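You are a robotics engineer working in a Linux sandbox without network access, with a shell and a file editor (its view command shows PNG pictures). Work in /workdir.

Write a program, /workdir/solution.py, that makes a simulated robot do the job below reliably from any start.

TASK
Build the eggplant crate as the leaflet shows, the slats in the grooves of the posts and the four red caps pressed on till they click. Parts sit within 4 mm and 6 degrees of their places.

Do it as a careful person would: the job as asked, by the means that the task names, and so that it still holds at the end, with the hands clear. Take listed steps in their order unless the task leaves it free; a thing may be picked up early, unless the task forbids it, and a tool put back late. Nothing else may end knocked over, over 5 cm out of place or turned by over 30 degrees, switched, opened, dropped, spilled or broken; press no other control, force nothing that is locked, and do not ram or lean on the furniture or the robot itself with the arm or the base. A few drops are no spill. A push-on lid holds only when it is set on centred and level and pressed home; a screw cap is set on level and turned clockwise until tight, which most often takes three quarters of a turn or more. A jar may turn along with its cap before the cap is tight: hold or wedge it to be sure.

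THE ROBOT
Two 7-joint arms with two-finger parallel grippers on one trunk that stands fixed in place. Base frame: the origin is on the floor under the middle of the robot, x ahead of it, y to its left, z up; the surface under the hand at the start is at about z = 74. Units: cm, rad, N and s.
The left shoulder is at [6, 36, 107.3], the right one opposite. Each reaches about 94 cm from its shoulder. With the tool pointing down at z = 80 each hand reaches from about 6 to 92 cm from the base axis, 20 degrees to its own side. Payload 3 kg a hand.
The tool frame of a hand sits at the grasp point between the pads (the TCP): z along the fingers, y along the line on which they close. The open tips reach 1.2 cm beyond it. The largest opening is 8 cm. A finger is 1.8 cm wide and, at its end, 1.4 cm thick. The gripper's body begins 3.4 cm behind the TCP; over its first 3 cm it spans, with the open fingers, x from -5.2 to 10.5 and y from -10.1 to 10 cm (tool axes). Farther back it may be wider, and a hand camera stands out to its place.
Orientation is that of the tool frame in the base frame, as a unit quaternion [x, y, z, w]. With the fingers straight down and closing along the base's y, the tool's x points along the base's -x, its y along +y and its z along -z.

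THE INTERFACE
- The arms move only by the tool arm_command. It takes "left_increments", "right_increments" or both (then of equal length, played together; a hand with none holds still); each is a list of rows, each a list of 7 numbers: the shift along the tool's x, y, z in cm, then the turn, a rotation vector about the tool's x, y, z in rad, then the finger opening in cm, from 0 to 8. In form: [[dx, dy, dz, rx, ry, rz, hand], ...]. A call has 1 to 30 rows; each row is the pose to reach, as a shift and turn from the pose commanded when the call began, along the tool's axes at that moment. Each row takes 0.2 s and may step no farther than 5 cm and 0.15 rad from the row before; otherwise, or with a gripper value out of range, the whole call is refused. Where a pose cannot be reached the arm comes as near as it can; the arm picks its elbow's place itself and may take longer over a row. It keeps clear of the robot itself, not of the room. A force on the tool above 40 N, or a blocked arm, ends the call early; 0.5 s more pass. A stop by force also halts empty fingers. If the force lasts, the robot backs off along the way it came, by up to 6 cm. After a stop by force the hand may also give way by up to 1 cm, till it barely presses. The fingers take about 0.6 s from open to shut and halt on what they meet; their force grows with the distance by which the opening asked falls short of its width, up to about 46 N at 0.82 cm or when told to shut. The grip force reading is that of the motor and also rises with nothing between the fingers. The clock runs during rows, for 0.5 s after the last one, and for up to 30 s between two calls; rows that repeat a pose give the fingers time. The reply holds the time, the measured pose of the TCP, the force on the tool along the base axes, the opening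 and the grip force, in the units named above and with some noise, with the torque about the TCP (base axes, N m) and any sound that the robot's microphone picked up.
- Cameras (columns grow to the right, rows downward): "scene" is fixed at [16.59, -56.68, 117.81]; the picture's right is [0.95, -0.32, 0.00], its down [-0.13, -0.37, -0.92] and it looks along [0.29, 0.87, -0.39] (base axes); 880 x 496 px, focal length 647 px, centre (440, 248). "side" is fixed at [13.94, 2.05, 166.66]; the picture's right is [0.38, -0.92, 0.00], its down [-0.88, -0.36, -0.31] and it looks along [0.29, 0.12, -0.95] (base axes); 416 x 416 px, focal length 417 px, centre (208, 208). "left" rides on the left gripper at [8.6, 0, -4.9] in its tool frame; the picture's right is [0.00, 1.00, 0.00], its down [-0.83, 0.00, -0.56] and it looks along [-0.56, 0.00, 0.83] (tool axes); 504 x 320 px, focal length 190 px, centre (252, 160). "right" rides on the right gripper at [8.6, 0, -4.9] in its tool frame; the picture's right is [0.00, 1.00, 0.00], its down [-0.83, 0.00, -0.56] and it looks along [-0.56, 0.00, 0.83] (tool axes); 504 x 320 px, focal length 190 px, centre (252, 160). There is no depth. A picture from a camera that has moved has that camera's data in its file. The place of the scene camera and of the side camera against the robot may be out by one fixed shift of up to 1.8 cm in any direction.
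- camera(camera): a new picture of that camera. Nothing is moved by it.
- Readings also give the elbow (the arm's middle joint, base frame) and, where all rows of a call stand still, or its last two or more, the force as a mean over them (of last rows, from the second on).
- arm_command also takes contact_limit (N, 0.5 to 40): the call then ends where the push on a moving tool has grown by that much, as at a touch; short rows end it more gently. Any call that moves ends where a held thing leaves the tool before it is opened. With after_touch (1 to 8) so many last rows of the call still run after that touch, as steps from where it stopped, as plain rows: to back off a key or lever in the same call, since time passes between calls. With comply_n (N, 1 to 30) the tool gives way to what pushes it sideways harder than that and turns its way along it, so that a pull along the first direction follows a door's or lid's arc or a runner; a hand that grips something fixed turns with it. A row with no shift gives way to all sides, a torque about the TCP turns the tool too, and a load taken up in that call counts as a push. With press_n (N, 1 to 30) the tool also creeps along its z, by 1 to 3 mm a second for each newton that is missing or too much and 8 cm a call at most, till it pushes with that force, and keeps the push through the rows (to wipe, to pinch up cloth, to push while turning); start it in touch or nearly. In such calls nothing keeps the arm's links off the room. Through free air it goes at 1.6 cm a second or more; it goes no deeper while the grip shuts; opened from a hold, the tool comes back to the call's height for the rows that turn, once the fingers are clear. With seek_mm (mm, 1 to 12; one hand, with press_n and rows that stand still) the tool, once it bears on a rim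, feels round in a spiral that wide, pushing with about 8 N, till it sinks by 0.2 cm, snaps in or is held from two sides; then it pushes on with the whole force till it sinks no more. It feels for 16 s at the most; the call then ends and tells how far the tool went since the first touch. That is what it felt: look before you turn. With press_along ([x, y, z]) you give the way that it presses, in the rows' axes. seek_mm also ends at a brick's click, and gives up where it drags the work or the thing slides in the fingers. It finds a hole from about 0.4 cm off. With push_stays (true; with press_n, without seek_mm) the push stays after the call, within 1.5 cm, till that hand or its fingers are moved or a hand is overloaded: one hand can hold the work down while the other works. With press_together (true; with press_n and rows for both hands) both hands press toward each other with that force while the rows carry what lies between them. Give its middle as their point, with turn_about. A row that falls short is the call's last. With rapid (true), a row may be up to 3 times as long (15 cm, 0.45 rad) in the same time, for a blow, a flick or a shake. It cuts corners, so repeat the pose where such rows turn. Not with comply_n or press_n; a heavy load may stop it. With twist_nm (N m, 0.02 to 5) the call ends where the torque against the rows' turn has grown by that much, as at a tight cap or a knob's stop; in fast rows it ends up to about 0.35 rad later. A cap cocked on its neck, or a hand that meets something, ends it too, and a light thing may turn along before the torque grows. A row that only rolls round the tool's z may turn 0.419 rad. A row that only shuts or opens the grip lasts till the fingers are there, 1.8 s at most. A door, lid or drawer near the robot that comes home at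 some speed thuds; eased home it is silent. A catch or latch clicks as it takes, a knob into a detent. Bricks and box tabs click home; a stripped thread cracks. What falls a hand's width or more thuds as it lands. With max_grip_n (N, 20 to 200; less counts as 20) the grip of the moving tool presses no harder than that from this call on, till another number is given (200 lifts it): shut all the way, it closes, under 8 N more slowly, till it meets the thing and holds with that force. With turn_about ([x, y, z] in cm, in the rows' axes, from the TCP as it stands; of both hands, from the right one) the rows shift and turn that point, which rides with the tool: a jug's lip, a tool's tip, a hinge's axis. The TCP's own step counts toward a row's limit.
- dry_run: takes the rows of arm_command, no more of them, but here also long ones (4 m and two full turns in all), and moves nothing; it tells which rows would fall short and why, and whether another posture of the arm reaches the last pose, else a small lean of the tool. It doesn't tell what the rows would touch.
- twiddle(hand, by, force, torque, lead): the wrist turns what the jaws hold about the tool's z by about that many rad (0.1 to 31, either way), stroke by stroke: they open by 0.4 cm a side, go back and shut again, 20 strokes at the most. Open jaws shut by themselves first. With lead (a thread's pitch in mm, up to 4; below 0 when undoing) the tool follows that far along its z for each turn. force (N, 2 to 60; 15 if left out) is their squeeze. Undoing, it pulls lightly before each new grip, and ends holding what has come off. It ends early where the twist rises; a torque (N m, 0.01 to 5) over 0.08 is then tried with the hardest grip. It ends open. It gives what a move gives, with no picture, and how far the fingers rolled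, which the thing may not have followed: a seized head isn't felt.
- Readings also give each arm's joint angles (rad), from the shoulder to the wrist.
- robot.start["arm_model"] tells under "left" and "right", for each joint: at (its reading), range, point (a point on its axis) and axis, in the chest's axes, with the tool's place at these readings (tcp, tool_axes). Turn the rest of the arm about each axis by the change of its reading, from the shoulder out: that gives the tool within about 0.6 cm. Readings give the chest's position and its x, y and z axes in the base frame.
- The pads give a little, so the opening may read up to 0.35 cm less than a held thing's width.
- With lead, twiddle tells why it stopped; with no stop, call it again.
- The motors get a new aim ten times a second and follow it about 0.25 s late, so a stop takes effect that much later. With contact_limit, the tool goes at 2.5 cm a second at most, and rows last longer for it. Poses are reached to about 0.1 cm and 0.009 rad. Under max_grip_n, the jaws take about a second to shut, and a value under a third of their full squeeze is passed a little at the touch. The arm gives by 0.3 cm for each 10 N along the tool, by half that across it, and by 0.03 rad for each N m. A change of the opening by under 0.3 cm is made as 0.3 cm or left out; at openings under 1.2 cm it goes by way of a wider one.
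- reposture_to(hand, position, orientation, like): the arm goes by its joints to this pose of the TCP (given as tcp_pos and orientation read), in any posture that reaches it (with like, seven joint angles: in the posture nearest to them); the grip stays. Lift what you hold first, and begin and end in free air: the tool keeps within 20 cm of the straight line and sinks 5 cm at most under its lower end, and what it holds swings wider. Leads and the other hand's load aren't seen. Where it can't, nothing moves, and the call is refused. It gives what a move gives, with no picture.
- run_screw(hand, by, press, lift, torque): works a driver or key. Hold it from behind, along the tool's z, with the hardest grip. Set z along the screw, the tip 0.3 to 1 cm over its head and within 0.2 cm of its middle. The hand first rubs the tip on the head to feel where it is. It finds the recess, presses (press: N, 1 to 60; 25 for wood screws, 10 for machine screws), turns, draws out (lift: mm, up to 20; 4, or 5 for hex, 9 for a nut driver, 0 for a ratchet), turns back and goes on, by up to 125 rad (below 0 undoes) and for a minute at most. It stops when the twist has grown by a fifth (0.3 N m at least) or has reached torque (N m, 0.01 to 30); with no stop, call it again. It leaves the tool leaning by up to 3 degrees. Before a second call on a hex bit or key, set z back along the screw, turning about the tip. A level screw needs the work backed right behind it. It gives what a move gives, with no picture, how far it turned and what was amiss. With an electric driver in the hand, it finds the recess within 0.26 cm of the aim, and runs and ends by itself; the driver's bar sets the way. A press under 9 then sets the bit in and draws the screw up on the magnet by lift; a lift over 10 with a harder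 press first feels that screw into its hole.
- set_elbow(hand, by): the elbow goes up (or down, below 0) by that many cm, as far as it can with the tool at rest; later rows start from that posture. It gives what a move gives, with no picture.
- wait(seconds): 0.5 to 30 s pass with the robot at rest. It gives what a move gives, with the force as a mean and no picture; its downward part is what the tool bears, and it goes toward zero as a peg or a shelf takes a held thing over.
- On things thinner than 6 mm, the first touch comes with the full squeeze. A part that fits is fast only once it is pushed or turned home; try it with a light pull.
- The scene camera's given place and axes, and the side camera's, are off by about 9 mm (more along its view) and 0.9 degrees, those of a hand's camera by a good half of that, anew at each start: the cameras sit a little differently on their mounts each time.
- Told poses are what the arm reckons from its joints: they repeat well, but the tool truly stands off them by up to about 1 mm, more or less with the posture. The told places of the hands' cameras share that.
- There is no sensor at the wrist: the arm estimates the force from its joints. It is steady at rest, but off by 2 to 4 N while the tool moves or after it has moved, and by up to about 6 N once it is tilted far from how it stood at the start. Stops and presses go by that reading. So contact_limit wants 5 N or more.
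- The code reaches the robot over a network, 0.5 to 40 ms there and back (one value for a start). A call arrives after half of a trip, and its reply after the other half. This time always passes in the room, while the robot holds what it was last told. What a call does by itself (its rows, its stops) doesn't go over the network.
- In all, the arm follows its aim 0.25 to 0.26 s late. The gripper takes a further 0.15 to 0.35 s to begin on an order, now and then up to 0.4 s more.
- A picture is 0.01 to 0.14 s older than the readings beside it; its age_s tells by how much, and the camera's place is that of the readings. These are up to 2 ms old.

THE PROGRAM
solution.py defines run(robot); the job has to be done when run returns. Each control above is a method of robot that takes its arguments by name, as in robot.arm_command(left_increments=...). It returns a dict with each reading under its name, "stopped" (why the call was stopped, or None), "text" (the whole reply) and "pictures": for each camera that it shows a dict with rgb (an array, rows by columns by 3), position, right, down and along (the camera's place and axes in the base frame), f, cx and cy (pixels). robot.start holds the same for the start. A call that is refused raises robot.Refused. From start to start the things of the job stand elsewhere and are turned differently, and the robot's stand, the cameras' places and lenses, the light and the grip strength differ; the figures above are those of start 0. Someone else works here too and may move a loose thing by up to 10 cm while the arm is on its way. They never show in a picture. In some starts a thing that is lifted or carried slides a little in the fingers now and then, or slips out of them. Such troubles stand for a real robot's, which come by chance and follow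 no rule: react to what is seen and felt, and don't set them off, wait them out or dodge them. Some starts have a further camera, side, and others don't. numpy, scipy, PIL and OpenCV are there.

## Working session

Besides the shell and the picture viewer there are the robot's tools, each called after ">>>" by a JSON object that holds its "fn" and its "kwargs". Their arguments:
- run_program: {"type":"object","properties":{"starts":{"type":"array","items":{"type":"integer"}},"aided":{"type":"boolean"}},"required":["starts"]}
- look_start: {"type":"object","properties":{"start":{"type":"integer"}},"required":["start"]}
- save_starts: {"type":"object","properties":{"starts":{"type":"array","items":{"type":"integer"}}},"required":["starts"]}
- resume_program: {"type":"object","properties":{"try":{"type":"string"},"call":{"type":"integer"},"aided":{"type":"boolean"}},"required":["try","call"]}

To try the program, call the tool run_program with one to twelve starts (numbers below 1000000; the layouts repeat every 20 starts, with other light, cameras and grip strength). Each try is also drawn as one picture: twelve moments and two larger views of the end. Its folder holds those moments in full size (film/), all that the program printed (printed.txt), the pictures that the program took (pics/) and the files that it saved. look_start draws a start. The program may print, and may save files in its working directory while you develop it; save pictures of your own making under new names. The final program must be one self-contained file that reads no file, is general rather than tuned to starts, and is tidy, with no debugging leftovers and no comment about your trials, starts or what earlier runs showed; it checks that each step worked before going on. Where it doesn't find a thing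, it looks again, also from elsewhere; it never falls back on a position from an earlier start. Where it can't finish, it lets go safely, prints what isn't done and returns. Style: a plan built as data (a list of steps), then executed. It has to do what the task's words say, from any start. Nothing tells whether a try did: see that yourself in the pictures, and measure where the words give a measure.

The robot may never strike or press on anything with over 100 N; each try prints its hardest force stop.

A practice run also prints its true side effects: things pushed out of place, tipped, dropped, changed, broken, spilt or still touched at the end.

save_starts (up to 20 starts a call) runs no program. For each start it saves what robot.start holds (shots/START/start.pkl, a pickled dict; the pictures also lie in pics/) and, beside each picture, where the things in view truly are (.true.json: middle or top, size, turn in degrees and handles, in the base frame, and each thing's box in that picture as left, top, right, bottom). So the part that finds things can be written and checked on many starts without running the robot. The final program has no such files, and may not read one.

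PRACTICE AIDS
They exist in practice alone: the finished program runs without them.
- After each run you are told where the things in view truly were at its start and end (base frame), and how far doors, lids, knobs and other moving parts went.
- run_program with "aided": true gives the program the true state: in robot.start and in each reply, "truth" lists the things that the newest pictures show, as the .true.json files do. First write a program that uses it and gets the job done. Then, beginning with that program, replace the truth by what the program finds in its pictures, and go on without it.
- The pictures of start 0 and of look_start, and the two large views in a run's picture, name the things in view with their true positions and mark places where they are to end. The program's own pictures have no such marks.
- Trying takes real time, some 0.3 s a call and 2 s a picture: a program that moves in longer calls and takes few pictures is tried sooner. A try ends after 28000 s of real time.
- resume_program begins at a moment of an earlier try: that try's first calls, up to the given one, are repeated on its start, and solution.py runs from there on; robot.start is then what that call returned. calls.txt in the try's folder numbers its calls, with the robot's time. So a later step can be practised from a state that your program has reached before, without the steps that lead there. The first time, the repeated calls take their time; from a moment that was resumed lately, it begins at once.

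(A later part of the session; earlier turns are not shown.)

>>> {"fn": "run_program", "kwargs": {"starts": [206,207,208,209,210,211,212,213,214,215,216,217]}}

```text
start 206: the program ran to its end; ended at 942 s after 457 calls; force stops 0; side effects: none; picture: runs/067_start206/film.png
truly, at the start (base frame, cm): crate floor middle [53.4, 14.7, 75.6], turned -84.0 degrees; corner post middle [38.0, 23.9, 80.1], turned -93.0 degrees; corner post middle [37.7, 18.5, 80.1], turned -3.0 degrees; corner post middle [37.5, 13.1, 80.1], turned -93.0 degrees; corner post middle [37.2, 7.7, 80.1], turned 177.0 degrees; long slat middle [50.8, 44.9, 77.0], turned -8.0 degrees; short slat middle [48.3, -4.7, 77.0], turned 25.0 degrees; long slat middle [50.3, 41.5, 77.0], turned -8.0 degrees; short slat middle [49.7, -7.7, 77.0], turned 25.0 degrees; long slat middle [49.9, 38.2, 77.0], turned -8.0 degrees; short slat middle [51.2, -10.8, 77.0], turned 25.0 degrees; long slat middle [49.4, 34.8, 77.0], turned -8.0 degrees; short slat middle [52.7, -13.9, 77.0], turned 25.0 degrees; divider middle [54.1, -16.9, 78.9], turned 25.0 degrees; corner cap middle [33.6, 36.0, 74.8], turned 34.0 degrees; corner cap middle [29.0, 14.7, 75.1], turned -6.0 degrees
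truly, at the end (base frame, cm): crate floor middle [53.6, 14.6, 75.6], turned -84.0 degrees; corner post middle [46.4, 23.3, 80.0], turned -83.0 degrees; corner post middle [48.4, 4.4, 80.0], turned 6.0 degrees; corner post middle [58.7, 24.7, 80.0], turned -173.0 degrees; corner post middle [60.8, 5.8, 80.0], turned 96.0 degrees; long slat middle [47.4, 13.9, 82.4], turned -84.0 degrees; short slat middle [54.6, 5.1, 78.0], turned 6.0 degrees; long slat middle [59.8, 15.1, 78.0], turned -84.0 degrees; short slat middle [52.6, 24.0, 78.0], turned 6.0 degrees; long slat middle [47.5, 13.8, 78.0], turned -84.0 degrees; short slat middle [54.7, 5.1, 82.4], turned 6.0 degrees; long slat middle [59.8, 15.1, 82.4], turned -84.0 degrees; short slat middle [52.6, 24.0, 82.4], turned 7.0 degrees; divider middle [53.6, 14.5, 79.9], turned 6.0 degrees; corner cap middle [46.4, 23.3, 85.6], turned 7.0 degrees; corner cap middle [60.8, 5.8, 85.6], turned 6.0 degrees

start 207: the program ran to its end; ended at 926 s after 453 calls; force stops 0; side effects: none; picture: runs/067_start207/film.png
truly, at the start (base frame, cm): crate floor middle [52.2, 19.3, 75.6], turned 178.0 degrees; corner post middle [36.5, 23.8, 80.1], turned -90.0 degrees; corner post middle [36.5, 18.4, 80.1], turned 0.0 degrees; corner post middle [36.5, 13.0, 80.1], turned -90.0 degrees; corner post middle [36.5, 7.6, 80.1], turned -180.0 degrees; long slat middle [43.8, 42.1, 77.0], turned -1.0 degrees; short slat middle [51.4, -2.0, 77.0], turned -2.0 degrees; long slat middle [43.7, 38.7, 77.0], turned -1.0 degrees; short slat middle [51.3, -5.4, 77.0], turned -2.0 degrees; long slat middle [43.7, 35.3, 77.0], turned -1.0 degrees; short slat middle [51.2, -8.8, 77.0], turned -2.0 degrees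; long slat middle [43.7, 31.9, 77.0], turned -1.0 degrees; short slat middle [51.1, -12.2, 77.0], turned -2.0 degrees; divider middle [51.0, -15.6, 78.9], turned -2.0 degrees; corner cap middle [32.5, 48.1, 74.8], turned -174.0 degrees; corner cap middle [30.7, 34.7, 74.8], turned -12.0 degrees
truly, at the end (base frame, cm): crate floor middle [52.3, 19.1, 75.6], turned 178.0 degrees; corner post middle [43.0, 25.5, 80.0], turned -92.0 degrees; corner post middle [62.0, 25.0, 80.0], turned 178.0 degrees; corner post middle [42.7, 13.1, 80.0], turned -2.0 degrees; corner post middle [61.7, 12.6, 80.0], turned 88.0 degrees; long slat middle [52.4, 25.2, 78.0], turned -2.0 degrees; short slat middle [42.8, 19.2, 78.0], turned -91.0 degrees; long slat middle [52.2, 12.8, 78.0], turned -2.0 degrees; short slat middle [61.8, 18.7, 78.0], turned -92.0 degrees; long slat middle [52.5, 25.2, 82.4], turned -1.0 degrees; short slat middle [42.8, 19.2, 82.4], turned -92.0 degrees; long slat middle [52.2, 12.8, 82.4], turned -2.0 degrees; short slat middle [61.8, 18.7, 82.4], turned -92.0 degrees; divider middle [52.4, 18.9, 79.9], turned 88.0 degrees; corner cap middle [62.0, 25.0, 85.6], turned 179.0 degrees; corner cap middle [61.7, 12.6, 85.6], turned -1.0 degrees

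start 208: the program ran to its end; ended at 1047 s after 526 calls; force stops 0; side effects: none; picture: runs/067_start208/film.png
truly, at the start (base frame, cm): crate floor middle [72.6, 14.5, 75.6], turned -88.0 degrees; corner post middle [56.0, 23.9, 80.1], turned -94.0 degrees; corner post middle [55.6, 18.6, 80.1], turned -4.0 degrees; corner post middle [55.3, 13.2, 80.1], turned -94.0 degrees; corner post middle [55.0, 7.8, 80.1], turned 176.0 degrees; long slat middle [65.8, 41.4, 77.0], turned 1.0 degrees; short slat middle [74.8, -0.6, 77.0], turned -7.0 degrees; long slat middle [65.9, 38.0, 77.0], turned 1.0 degrees; short slat middle [74.4, -4.0, 77.0], turned -7.0 degrees; long slat middle [65.9, 34.6, 77.0], turned 1.0 degrees; short slat middle [74.0, -7.4, 77.0], turned -7.0 degrees; long slat middle [66.0, 31.2, 77.0], turned 1.0 degrees; short slat middle [73.6, -10.8, 77.0], turned -7.0 degrees; divider middle [73.2, -14.1, 78.9], turned -7.0 degrees; corner cap middle [76.6, 48.4, 74.8], turned -167.0 degrees; corner cap middle [50.5, 6.9, 75.2], turned 98.0 degrees
truly, at the end (base frame, cm): crate floor middle [72.7, 14.6, 75.6], turned -88.0 degrees; corner post middle [66.3, 23.9, 80.0], turned -88.0 degrees; corner post middle [66.8, 4.9, 80.0], turned 2.0 degrees; corner post middle [79.2, 5.3, 80.0], turned 91.0 degrees; corner post middle [78.7, 24.3, 80.0], turned -178.0 degrees; long slat middle [66.5, 14.4, 78.0], turned -88.0 degrees; short slat middle [72.5, 24.1, 78.0], turned 1.0 degrees; long slat middle [78.9, 14.8, 78.0], turned -88.0 degrees; short slat middle [73.1, 5.1, 78.0], turned 2.0 degrees; long slat middle [78.9, 14.8, 82.4], turned -88.0 degrees; short slat middle [72.5, 24.1, 82.4], turned -179.0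 degrees; long slat middle [66.5, 14.4, 82.4], turned -88.0 degrees; short slat middle [73.1, 5.1, 82.4], turned 2.0 degrees; divider middle [72.6, 14.6, 79.9], turned 2.0 degrees; corner cap middle [79.2, 5.3, 85.6], turned 1.0 degrees; corner cap middle [78.7, 24.3, 85.6], turned 2.0 degrees
Mishap: the hand has no room to set the cap in

start 209: the program ran to its end; ended at 902 s after 417 calls; force stops 0; side effects: none; picture: runs/067_start209/film.png
truly, at the start (base frame, cm): crate floor middle [69.6, 24.8, 75.6], turned -97.0 degrees; corner post middle [52.1, 33.5, 80.1], turned -90.0 degrees; corner post middle [52.2, 28.1, 80.1], turned 0.0 degrees; corner post middle [52.2, 22.7, 80.1], turned -90.0 degrees; corner post middle [52.3, 17.3, 80.1], turned -180.0 degrees; long slat middle [60.0, 55.5, 77.0], turned 7.0 degrees; short slat middle [56.7, 9.7, 77.0], turned 0.0 degrees; long slat middle [60.4, 52.1, 77.0], turned 7.0 degrees; short slat middle [56.7, 6.3, 77.0], turned 0.0 degrees; long slat middle [60.8, 48.7, 77.0], turned 7.0 degrees; short slat middle [56.7, 2.9, 77.0], turned 0.0 degrees; long slat middle [61.2, 45.4, 77.0], turned 7.0 degrees; short slat middle [56.7, -0.5, 77.0], turned 0.0 degrees; divider middle [56.7, -3.9, 78.9], turned 0.0 degrees; corner cap middle [44.6, 46.4, 74.8], turned 55.0 degrees; corner cap middle [45.1, 32.4, 75.2], turned 38.0 degrees
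truly, at the end (base frame, cm): crate floor middle [70.1, 24.7, 75.6], turned -98.0 degrees; corner post middle [75.0, 14.4, 80.0], turned 82.0 degrees; corner post middle [62.7, 16.1, 80.0], turned -8.0 degrees; corner post middle [65.2, 34.9, 80.0], turned -98.0 degrees; corner post middle [77.5, 33.3, 80.0], turned 172.0 degrees; long slat middle [76.3, 23.8, 82.4], turned -98.0 degrees; short slat middle [71.4, 34.1, 78.0], turned -8.0 degrees; long slat middle [64.0, 25.5, 78.0], turned -98.0 degrees; short slat middle [68.9, 15.2, 78.0], turned -8.0 degrees; long slat middle [76.3, 23.9, 78.0], turned -98.0 degrees; short slat middle [71.4, 34.1, 82.4], turned -7.0 degrees; long slat middle [64.0, 25.5, 82.4], turned -98.0 degrees; short slat middle [68.9, 15.2, 82.4], turned -8.0 degrees; divider middle [70.2, 24.6, 79.9], turned -8.0 degrees; corner cap middle [77.5, 33.3, 85.6], turned 82.0 degrees; corner cap middle [62.7, 16.1, 85.6], turned 82.0 degrees

start 210: the program ran to its end; ended at 899 s after 438 calls; force stops 0; side effects: none; picture: runs/067_start210/film.png
truly, at the start (base frame, cm): crate floor middle [49.2, 14.4, 75.6], turned -86.0 degrees; corner post middle [36.8, 23.3, 80.1], turned -90.0 degrees; corner post middle [36.8, 17.9, 80.1], turned 0.0 degrees; corner post middle [36.8, 12.5, 80.1], turned -90.0 degrees; corner post middle [36.8, 7.1, 80.1], turned 180.0 degrees; long slat middle [46.6, 46.6, 77.0], turned 9.0 degrees; short slat middle [52.2, -3.5, 77.0], turned 32.0 degrees; long slat middle [47.1, 43.2, 77.0], turned 9.0 degrees; short slat middle [54.0, -6.4, 77.0], turned 32.0 degrees; long slat middle [47.7, 39.9, 77.0], turned 9.0 degrees; short slat middle [55.8, -9.3, 77.0], turned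 32.0 degrees; long slat middle [48.2, 36.5, 77.0], turned 9.0 degrees; short slat middle [57.6, -12.2, 77.0], turned 32.0 degrees; divider middle [59.3, -15.1, 78.9], turned 32.0 degrees; corner cap middle [26.8, 13.8, 75.0], turned 45.0 degrees; corner cap middle [33.6, 43.1, 74.8], turned 85.0 degrees
truly, at the end (base frame, cm): crate floor middle [49.5, 14.2, 75.6], turned -86.0 degrees; corner post middle [42.7, 23.2, 80.0], turned -85.0 degrees; corner post middle [44.0, 4.3, 80.0], turned 4.0 degrees; corner post middle [55.1, 24.1, 80.0], turned -176.0 degrees; corner post middle [56.4, 5.1, 80.0], turned 94.0 degrees; long slat middle [43.3, 13.7, 82.4], turned -86.0 degrees; short slat middle [50.2, 4.7, 78.0], turned -176.0 degrees; long slat middle [55.7, 14.6, 82.4], turned -86.0 degrees; short slat middle [48.9, 23.7, 78.0], turned 4.0 degrees; long slat middle [43.3, 13.7, 78.0], turned -86.0 degrees; short slat middle [49.0, 23.6, 82.4], turned 4.0 degrees; long slat middle [55.7, 14.6, 78.0], turned -86.0 degrees; short slat middle [50.2, 4.7, 82.4], turned 4.0 degrees; divider middle [49.7, 14.2, 79.9], turned 4.0 degrees; corner cap middle [55.1, 24.1, 85.6], turned 94.0 degrees; corner cap middle [42.7, 23.2, 85.6], turned 96.0 degrees

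start 211: the program ran to its end; ended at 885 s after 410 calls; force stops 0; side effects: none; picture: runs/067_start211/film.png
truly, at the start (base frame, cm): crate floor middle [68.2, 20.1, 75.6], turned -98.0 degrees; corner post middle [54.2, 27.0, 80.1], turned -88.0 degrees; corner post middle [54.4, 21.6, 80.1], turned 2.0 degrees; corner post middle [54.6, 16.2, 80.1], turned -88.0 degrees; corner post middle [54.7, 10.8, 80.1], turned -178.0 degrees; long slat middle [64.9, 48.3, 77.0], turned 20.0 degrees; short slat middle [66.6, 0.9, 77.0], turned 20.0 degrees; long slat middle [66.0, 45.1, 77.0], turned 20.0 degrees; short slat middle [67.7, -2.3, 77.0], turned 20.0 degrees; long slat middle [67.2, 41.9, 77.0], turned 20.0 degrees; short slat middle [68.9, -5.4, 77.0], turned 20.0 degrees; long slat middle [68.3, 38.7, 77.0], turned 20.0 degrees; short slat middle [70.1, -8.6, 77.0], turned 20.0 degrees; divider middle [71.3, -11.8, 78.9], turned 20.0 degrees; corner cap middle [49.8, -5.4, 74.8], turned 35.0 degrees; corner cap middle [50.1, 33.8, 74.8], turned 18.0 degrees
truly, at the end (base frame, cm): crate floor middle [68.5, 20.1, 75.6], turned -97.0 degrees; corner post middle [73.5, 9.9, 80.0], turned 82.0 degrees; corner post middle [61.2, 11.5, 80.0], turned -7.0 degrees; corner post middle [63.6, 30.3, 80.0], turned -97.0 degrees; corner post middle [75.9, 28.8, 80.0], turned 173.0 degrees; long slat middle [74.7, 19.4, 82.4], turned -97.0 degrees; short slat middle [69.8, 29.5, 78.0], turned -7.0 degrees; long slat middle [62.4, 21.0, 78.0], turned 83.0 degrees; short slat middle [67.4, 10.7, 78.0], turned -7.0 degrees; long slat middle [74.7, 19.4, 78.0], turned -97.0 degrees; short slat middle [69.8, 29.6, 82.4], turned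 173.0 degrees; long slat middle [62.4, 21.0, 82.4], turned 83.0 degrees; short slat middle [67.3, 10.6, 82.4], turned 173.0 degrees; divider middle [68.6, 20.1, 79.9], turned 173.0 degrees; corner cap middle [63.6, 30.3, 85.6], turned -7.0 degrees; corner cap middle [73.5, 9.9, 85.6], turned -8.0 degrees

start 212: the program ran to its end; ended at 845 s after 403 calls; force stops 0; side effects: none; picture: runs/067_start212/film.png
truly, at the start (base frame, cm): crate floor middle [51.0, 17.0, 75.6], turned -89.0 degrees; corner post middle [36.5, 24.3, 80.1], turned -85.0 degrees; corner post middle [36.9, 18.9, 80.1], turned 5.0 degrees; corner post middle [37.4, 13.5, 80.1], turned -85.0 degrees; corner post middle [37.8, 8.1, 80.1], turned -175.0 degrees; long slat middle [46.3, 45.4, 77.0], turned -21.0 degrees; short slat middle [46.2, -4.9, 77.0], turned 27.0 degrees; long slat middle [45.0, 42.3, 77.0], turned -21.0 degrees; short slat middle [47.7, -8.0, 77.0], turned 27.0 degrees; long slat middle [43.8, 39.1, 77.0], turned -21.0 degrees; short slat middle [49.3, -11.0, 77.0], turned 27.0 degrees; long slat middle [42.5, 35.9, 77.0], turned -21.0 degrees; short slat middle [50.9, -14.0, 77.0], turned 27.0 degrees; divider middle [52.4, -17.0, 78.9], turned 27.0 degrees; corner cap middle [28.9, 34.8, 74.8], turned 59.0 degrees; corner cap middle [31.4, 18.4, 75.2], turned -85.0 degrees
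truly, at the end (base frame, cm): crate floor middle [51.0, 16.7, 75.6], turned -89.0 degrees; corner post middle [44.6, 26.0, 80.0], turned -89.0 degrees; corner post middle [57.5, 7.3, 80.0], turned 91.0 degrees; corner post middle [45.0, 7.0, 80.0], turned 1.0 degrees; corner post middle [57.0, 26.3, 80.0], turned -178.0 degrees; long slat middle [44.8, 16.5, 82.4], turned -89.0 degrees; short slat middle [51.2, 7.2, 78.0], turned 2.0 degrees; long slat middle [57.2, 16.8, 78.0], turned -89.0 degrees; short slat middle [50.8, 26.1, 78.0], turned 1.0 degrees; long slat middle [44.8, 16.5, 78.0], turned -88.0 degrees; short slat middle [51.2, 7.1, 82.4], turned 1.0 degrees; long slat middle [57.2, 16.8, 82.4], turned -89.0 degrees; short slat middle [50.8, 26.1, 82.4], turned 1.0 degrees; divider middle [51.0, 16.7, 79.9], turned 1.0 degrees; corner cap middle [57.0, 26.3, 85.6], turned 91.0 degrees; corner cap middle [57.5, 7.3, 85.6], turned -89.0 degrees

start 213: the program ran to its end; ended at 847 s after 396 calls; force stops 0; side effects: none; picture: runs/067_start213/film.png
truly, at the start (base frame, cm): crate floor middle [65.4, 25.3, 75.6], turned -91.0 degrees; corner post middle [52.4, 35.2, 80.1], turned -94.0 degrees; corner post middle [52.1, 29.8, 80.1], turned -4.0 degrees; corner post middle [51.7, 24.4, 80.1], turned -94.0 degrees; corner post middle [51.3, 19.0, 80.1], turned 176.0 degrees; long slat middle [59.5, 51.8, 77.0], turned 0.0 degrees; short slat middle [55.0, 6.8, 77.0], turned 3.0 degrees; long slat middle [59.5, 48.4, 77.0], turned 0.0 degrees; short slat middle [55.1, 3.4, 77.0], turned 3.0 degrees; long slat middle [59.5, 45.0, 77.0], turned 0.0 degrees; short slat middle [55.3, 0.0, 77.0], turned 3.0 degrees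; long slat middle [59.5, 41.6, 77.0], turned 0.0 degrees; short slat middle [55.5, -3.4, 77.0], turned 3.0 degrees; divider middle [55.7, -6.8, 78.9], turned 3.0 degrees; corner cap middle [56.2, 57.9, 74.8], turned -57.0 degrees; corner cap middle [50.3, 12.2, 74.8], turned 102.0 degrees
truly, at the end (base frame, cm): crate floor middle [65.8, 25.3, 75.6], turned -91.0 degrees; corner post middle [59.8, 34.9, 80.0], turned -91.0 degrees; corner post middle [59.4, 16.0, 80.0], turned -2.0 degrees; corner post middle [72.2, 34.7, 80.0], turned 179.0 degrees; corner post middle [71.8, 15.6, 80.0], turned 89.0 degrees; long slat middle [72.0, 25.1, 78.0], turned -91.0 degrees; short slat middle [65.7, 15.8, 78.0], turned -2.0 degrees; long slat middle [59.6, 25.4, 78.0], turned -91.0 degrees; short slat middle [66.1, 34.8, 78.0], turned -1.0 degrees; long slat middle [59.6, 25.4, 82.4], turned -92.0 degrees; short slat middle [65.7, 15.7, 82.4], turned -2.0 degrees; long slat middle [72.0, 25.1, 82.4], turned -91.0 degrees; short slat middle [66.1, 34.8, 82.4], turned -1.0 degrees; divider middle [65.8, 25.2, 79.9], turned -1.0 degrees; corner cap middle [59.8, 34.9, 85.6], turned -91.0 degrees; corner cap middle [72.2, 34.7, 85.6], turned 89.0 degrees

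start 214: the program ran to its end; ended at 1004 s after 452 calls; force stops 0; side effects: none; picture: runs/067_start214/film.png
truly, at the start (base frame, cm): crate floor middle [63.6, 16.5, 75.6], turned -87.0 degrees; corner post middle [50.8, 23.4, 80.1], turned -91.0 degrees; corner post middle [50.8, 18.0, 80.1], turned -1.0 degrees; corner post middle [50.7, 12.6, 80.1], turned -91.0 degrees; corner post middle [50.6, 7.2, 80.1], turned 179.0 degrees; long slat middle [58.3, 41.3, 77.0], turned 1.0 degrees; short slat middle [60.8, -4.3, 77.0], turned 19.0 degrees; long slat middle [58.3, 37.9, 77.0], turned 1.0 degrees; short slat middle [61.9, -7.5, 77.0], turned 19.0 degrees; long slat middle [58.4, 34.5, 77.0], turned 1.0 degrees; short slat middle [63.0, -10.7, 77.0], turned 19.0 degrees; long slat middle [58.5, 31.1, 77.0], turned 1.0 degrees; short slat middle [64.1, -13.9, 77.0], turned 19.0 degrees; divider middle [65.2, -17.1, 78.9], turned 19.0 degrees; corner cap middle [43.9, 32.6, 74.8], turned 151.0 degrees; corner cap middle [41.7, 24.3, 75.1], turned -118.0 degrees
truly, at the end (base frame, cm): crate floor middle [63.5, 16.2, 75.6], turned -87.0 degrees; corner post middle [70.2, 7.0, 80.0], turned 93.0 degrees; corner post middle [57.9, 6.3, 80.0], turned 3.0 degrees; corner post middle [56.8, 25.3, 80.0], turned -87.0 degrees; corner post middle [69.3, 26.0, 80.0], turned -177.0 degrees; long slat middle [57.3, 15.8, 78.0], turned -87.0 degrees; short slat middle [63.0, 25.7, 78.0], turned 3.0 degrees; long slat middle [69.8, 16.4, 78.0], turned -87.0 degrees; short slat middle [64.1, 6.7, 78.0], turned 3.0 degrees; long slat middle [69.8, 16.4, 82.4], turned -87.0 degrees; short slat middle [62.9, 25.7, 82.4], turned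 -177.0 degrees; long slat middle [57.3, 15.8, 82.4], turned -87.0 degrees; short slat middle [64.1, 6.6, 82.4], turned -177.0 degrees; divider middle [63.5, 16.2, 79.9], turned -177.0 degrees; corner cap middle [57.9, 6.3, 85.6], turned -177.0 degrees; corner cap middle [70.2, 7.0, 85.6], turned -178.0 degrees
Mishap: the post rack cannot be made out

start 215: the program ran to its end; ended at 893 s after 419 calls; force stops 0; side effects: none; picture: runs/067_start215/film.png
truly, at the start (base frame, cm): crate floor middle [62.0, 24.8, 75.6], turned -86.0 degrees; corner post middle [46.5, 33.8, 80.1], turned -90.0 degrees; corner post middle [46.5, 28.4, 80.1], turned 0.0 degrees; corner post middle [46.5, 23.0, 80.1], turned -90.0 degrees; corner post middle [46.5, 17.6, 80.1], turned -180.0 degrees; long slat middle [56.0, 51.5, 77.0], turned 1.0 degrees; short slat middle [55.9, 4.7, 77.0], turned -3.0 degrees; long slat middle [56.0, 48.1, 77.0], turned 1.0 degrees; short slat middle [55.7, 1.3, 77.0], turned -3.0 degrees; long slat middle [56.1, 44.7, 77.0], turned 1.0 degrees; short slat middle [55.5, -2.1, 77.0], turned -3.0 degrees; long slat middle [56.1, 41.3, 77.0], turned 1.0 degrees; short slat middle [55.3, -5.5, 77.0], turned -3.0 degrees; divider middle [55.1, -8.9, 78.9], turned -3.0 degrees; corner cap middle [41.2, 47.7, 74.8], turned -44.0 degrees; corner cap middle [54.7, 58.2, 74.8], turned 5.0 degrees
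truly, at the end (base frame, cm): crate floor middle [62.2, 24.6, 75.6], turned -86.0 degrees; corner post middle [55.3, 33.6, 80.0], turned -86.0 degrees; corner post middle [56.8, 14.6, 80.0], turned 4.0 degrees; corner post middle [67.7, 34.5, 80.0], turned -175.0 degrees; corner post middle [69.1, 15.6, 80.0], turned 94.0 degrees; long slat middle [68.4, 25.0, 78.0], turned -86.0 degrees; short slat middle [63.0, 15.1, 78.0], turned 4.0 degrees; long slat middle [56.1, 24.1, 78.0], turned -86.0 degrees; short slat middle [61.5, 34.0, 78.0], turned 4.0 degrees; long slat middle [68.4, 25.0, 82.4], turned -86.0 degrees; short slat middle [63.0, 15.1, 82.4], turned 4.0 degrees; long slat middle [56.1, 24.0, 82.4], turned -86.0 degrees; short slat middle [61.5, 34.0, 82.4], turned 5.0 degrees; divider middle [62.2, 24.6, 79.9], turned 4.0 degrees; corner cap middle [67.7, 34.5, 85.6], turned -85.0 degrees; corner cap middle [55.3, 33.6, 85.6], turned 5.0 degrees

start 216: the program ran to its end; ended at 903 s after 442 calls; force stops 0; side effects: none; picture: runs/067_start216/film.png
truly, at the start (base frame, cm): crate floor middle [63.3, 18.9, 75.6], turned -89.0 degrees; corner post middle [51.5, 28.8, 80.1], turned -90.0 degrees; corner post middle [51.5, 23.4, 80.1], turned 0.0 degrees; corner post middle [51.5, 18.0, 80.1], turned -90.0 degrees; corner post middle [51.5, 12.6, 80.1], turned -180.0 degrees; long slat middle [64.5, 50.6, 77.0], turned 16.0 degrees; short slat middle [57.6, 1.2, 77.0], turned 34.0 degrees; long slat middle [65.5, 47.4, 77.0], turned 16.0 degrees; short slat middle [59.5, -1.6, 77.0], turned 34.0 degrees; long slat middle [66.4, 44.1, 77.0], turned 16.0 degrees; short slat middle [61.3, -4.4, 77.0], turned 34.0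 degrees; long slat middle [67.4, 40.8, 77.0], turned 16.0 degrees; short slat middle [63.2, -7.3, 77.0], turned 34.0 degrees; divider middle [65.1, -10.1, 78.9], turned 34.0 degrees; corner cap middle [50.2, 46.6, 74.8], turned 43.0 degrees; corner cap middle [45.1, 6.9, 74.8], turned 51.0 degrees
truly, at the end (base frame, cm): crate floor middle [63.5, 19.0, 75.6], turned -89.0 degrees; corner post middle [57.2, 28.4, 80.0], turned -89.0 degrees; corner post middle [57.5, 9.4, 80.0], turned 1.0 degrees; corner post middle [69.6, 28.6, 80.0], turned -179.0 degrees; corner post middle [69.9, 9.6, 80.0], turned 91.0 degrees; long slat middle [57.4, 19.0, 82.4], turned -89.0 degrees; short slat middle [63.7, 9.5, 78.0], turned 1.0 degrees; long slat middle [69.7, 19.2, 82.4], turned -89.0 degrees; short slat middle [63.5, 28.5, 78.0], turned 1.0 degrees; long slat middle [57.4, 19.0, 78.0], turned -89.0 degrees; short slat middle [63.7, 9.5, 82.4], turned 1.0 degrees; long slat middle [69.8, 19.2, 78.0], turned -89.0 degrees; short slat middle [63.5, 28.5, 82.4], turned 1.0 degrees; divider middle [63.6, 19.0, 79.9], turned 1.0 degrees; corner cap middle [57.5, 9.4, 85.6], turned 1.0 degrees; corner cap middle [57.2, 28.4, 85.6], turned 91.0 degrees

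start 217: the program ran to its end; ended at 937 s after 461 calls; force stops 0; side effects: none; picture: runs/067_start217/film.png
truly, at the start (base frame, cm): crate floor middle [58.9, 15.5, 75.6], turned -92.0 degrees; corner post middle [46.5, 23.8, 80.1], turned -90.0 degrees; corner post middle [46.5, 18.4, 80.1], turned 0.0 degrees; corner post middle [46.5, 13.0, 80.1], turned -90.0 degrees; corner post middle [46.5, 7.6, 80.1], turned -180.0 degrees; long slat middle [55.8, 44.3, 77.0], turned 3.0 degrees; short slat middle [58.7, -0.8, 77.0], turned -10.0 degrees; long slat middle [55.9, 40.9, 77.0], turned 3.0 degrees; short slat middle [58.1, -4.2, 77.0], turned -10.0 degrees; long slat middle [56.1, 37.5, 77.0], turned 3.0 degrees; short slat middle [57.5, -7.5, 77.0], turned -10.0 degrees; long slat middle [56.2, 34.1, 77.0], turned 3.0 degrees; short slat middle [56.9, -10.8, 77.0], turned -10.0 degrees; divider middle [56.3, -14.2, 78.9], turned -10.0 degrees; corner cap middle [38.7, 31.5, 74.8], turned 159.0 degrees; corner cap middle [39.5, 43.1, 74.8], turned 138.0 degrees
truly, at the end (base frame, cm): crate floor middle [59.0, 15.5, 75.6], turned -92.0 degrees; corner post middle [64.9, 5.8, 80.0], turned 88.0 degrees; corner post middle [52.5, 6.2, 80.0], turned -3.0 degrees; corner post middle [53.2, 25.3, 80.0], turned -92.0 degrees; corner post middle [65.6, 24.8, 80.0], turned 178.0 degrees; long slat middle [65.3, 15.2, 82.4], turned -92.0 degrees; short slat middle [59.5, 25.0, 78.0], turned -2.0 degrees; long slat middle [65.3, 15.4, 78.0], turned -92.0 degrees; short slat middle [58.8, 6.0, 78.0], turned -2.0 degrees; long slat middle [52.9, 15.7, 82.4], turned -92.0 degrees; short slat middle [59.5, 25.1, 82.4], turned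 -2.0 degrees; long slat middle [52.9, 15.7, 78.0], turned -92.0 degrees; short slat middle [58.7, 6.0, 82.4], turned -2.0 degrees; divider middle [59.1, 15.5, 79.9], turned -2.0 degrees; corner cap middle [52.5, 6.2, 85.6], turned 177.0 degrees; corner cap middle [64.9, 5.8, 85.6], turned 178.0 degrees
```

```bash
cd /workdir; cat t121.py; python t121.py 067 206 207 208 209 210 211 212 213 214 215 216 217; for d in runs/067_*; do echo $d $(cat $d/printed.txt); done; cmp solution.py runs/067_start217/solution.py && echo same
```

```text
import sys, glob
from PIL import Image, ImageDraw
run=sys.argv[1]; tiles=[]
for s in sys.argv[2:]:
    fs=sorted(glob.glob(f'runs/{run}_start{s}/pics/*.png'), key=lambda f:int(f.split('/')[-1].split('_')[0]))
    fs=[f for f in fs if 'left' in f or 'right' in f][-2:]
    for f in fs:
        t=Image.open(f).convert('RGB'); ImageDraw.Draw(t).text((4,4),s+' '+f.split('/')[-1],fill=(255,255,0)); tiles.append(t)
cols=4; rows=(len(tiles)+cols-1)//cols
out=Image.new('RGB',(504*cols,320*rows))
for i,t in enumerate(tiles): out.paste(t,((i%cols)*504,(i//cols)*320))
out.save('v/a.png')
runs/067_start206
runs/067_start207
runs/067_start208 Mishap: the hand has no room to set the cap in
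runs/067_start209
runs/067_start210
runs/067_start211
runs/067_start212
runs/067_start213
runs/067_start214 Mishap: the post rack cannot be made out
runs/067_start215
runs/067_start216
runs/067_start217
same
```

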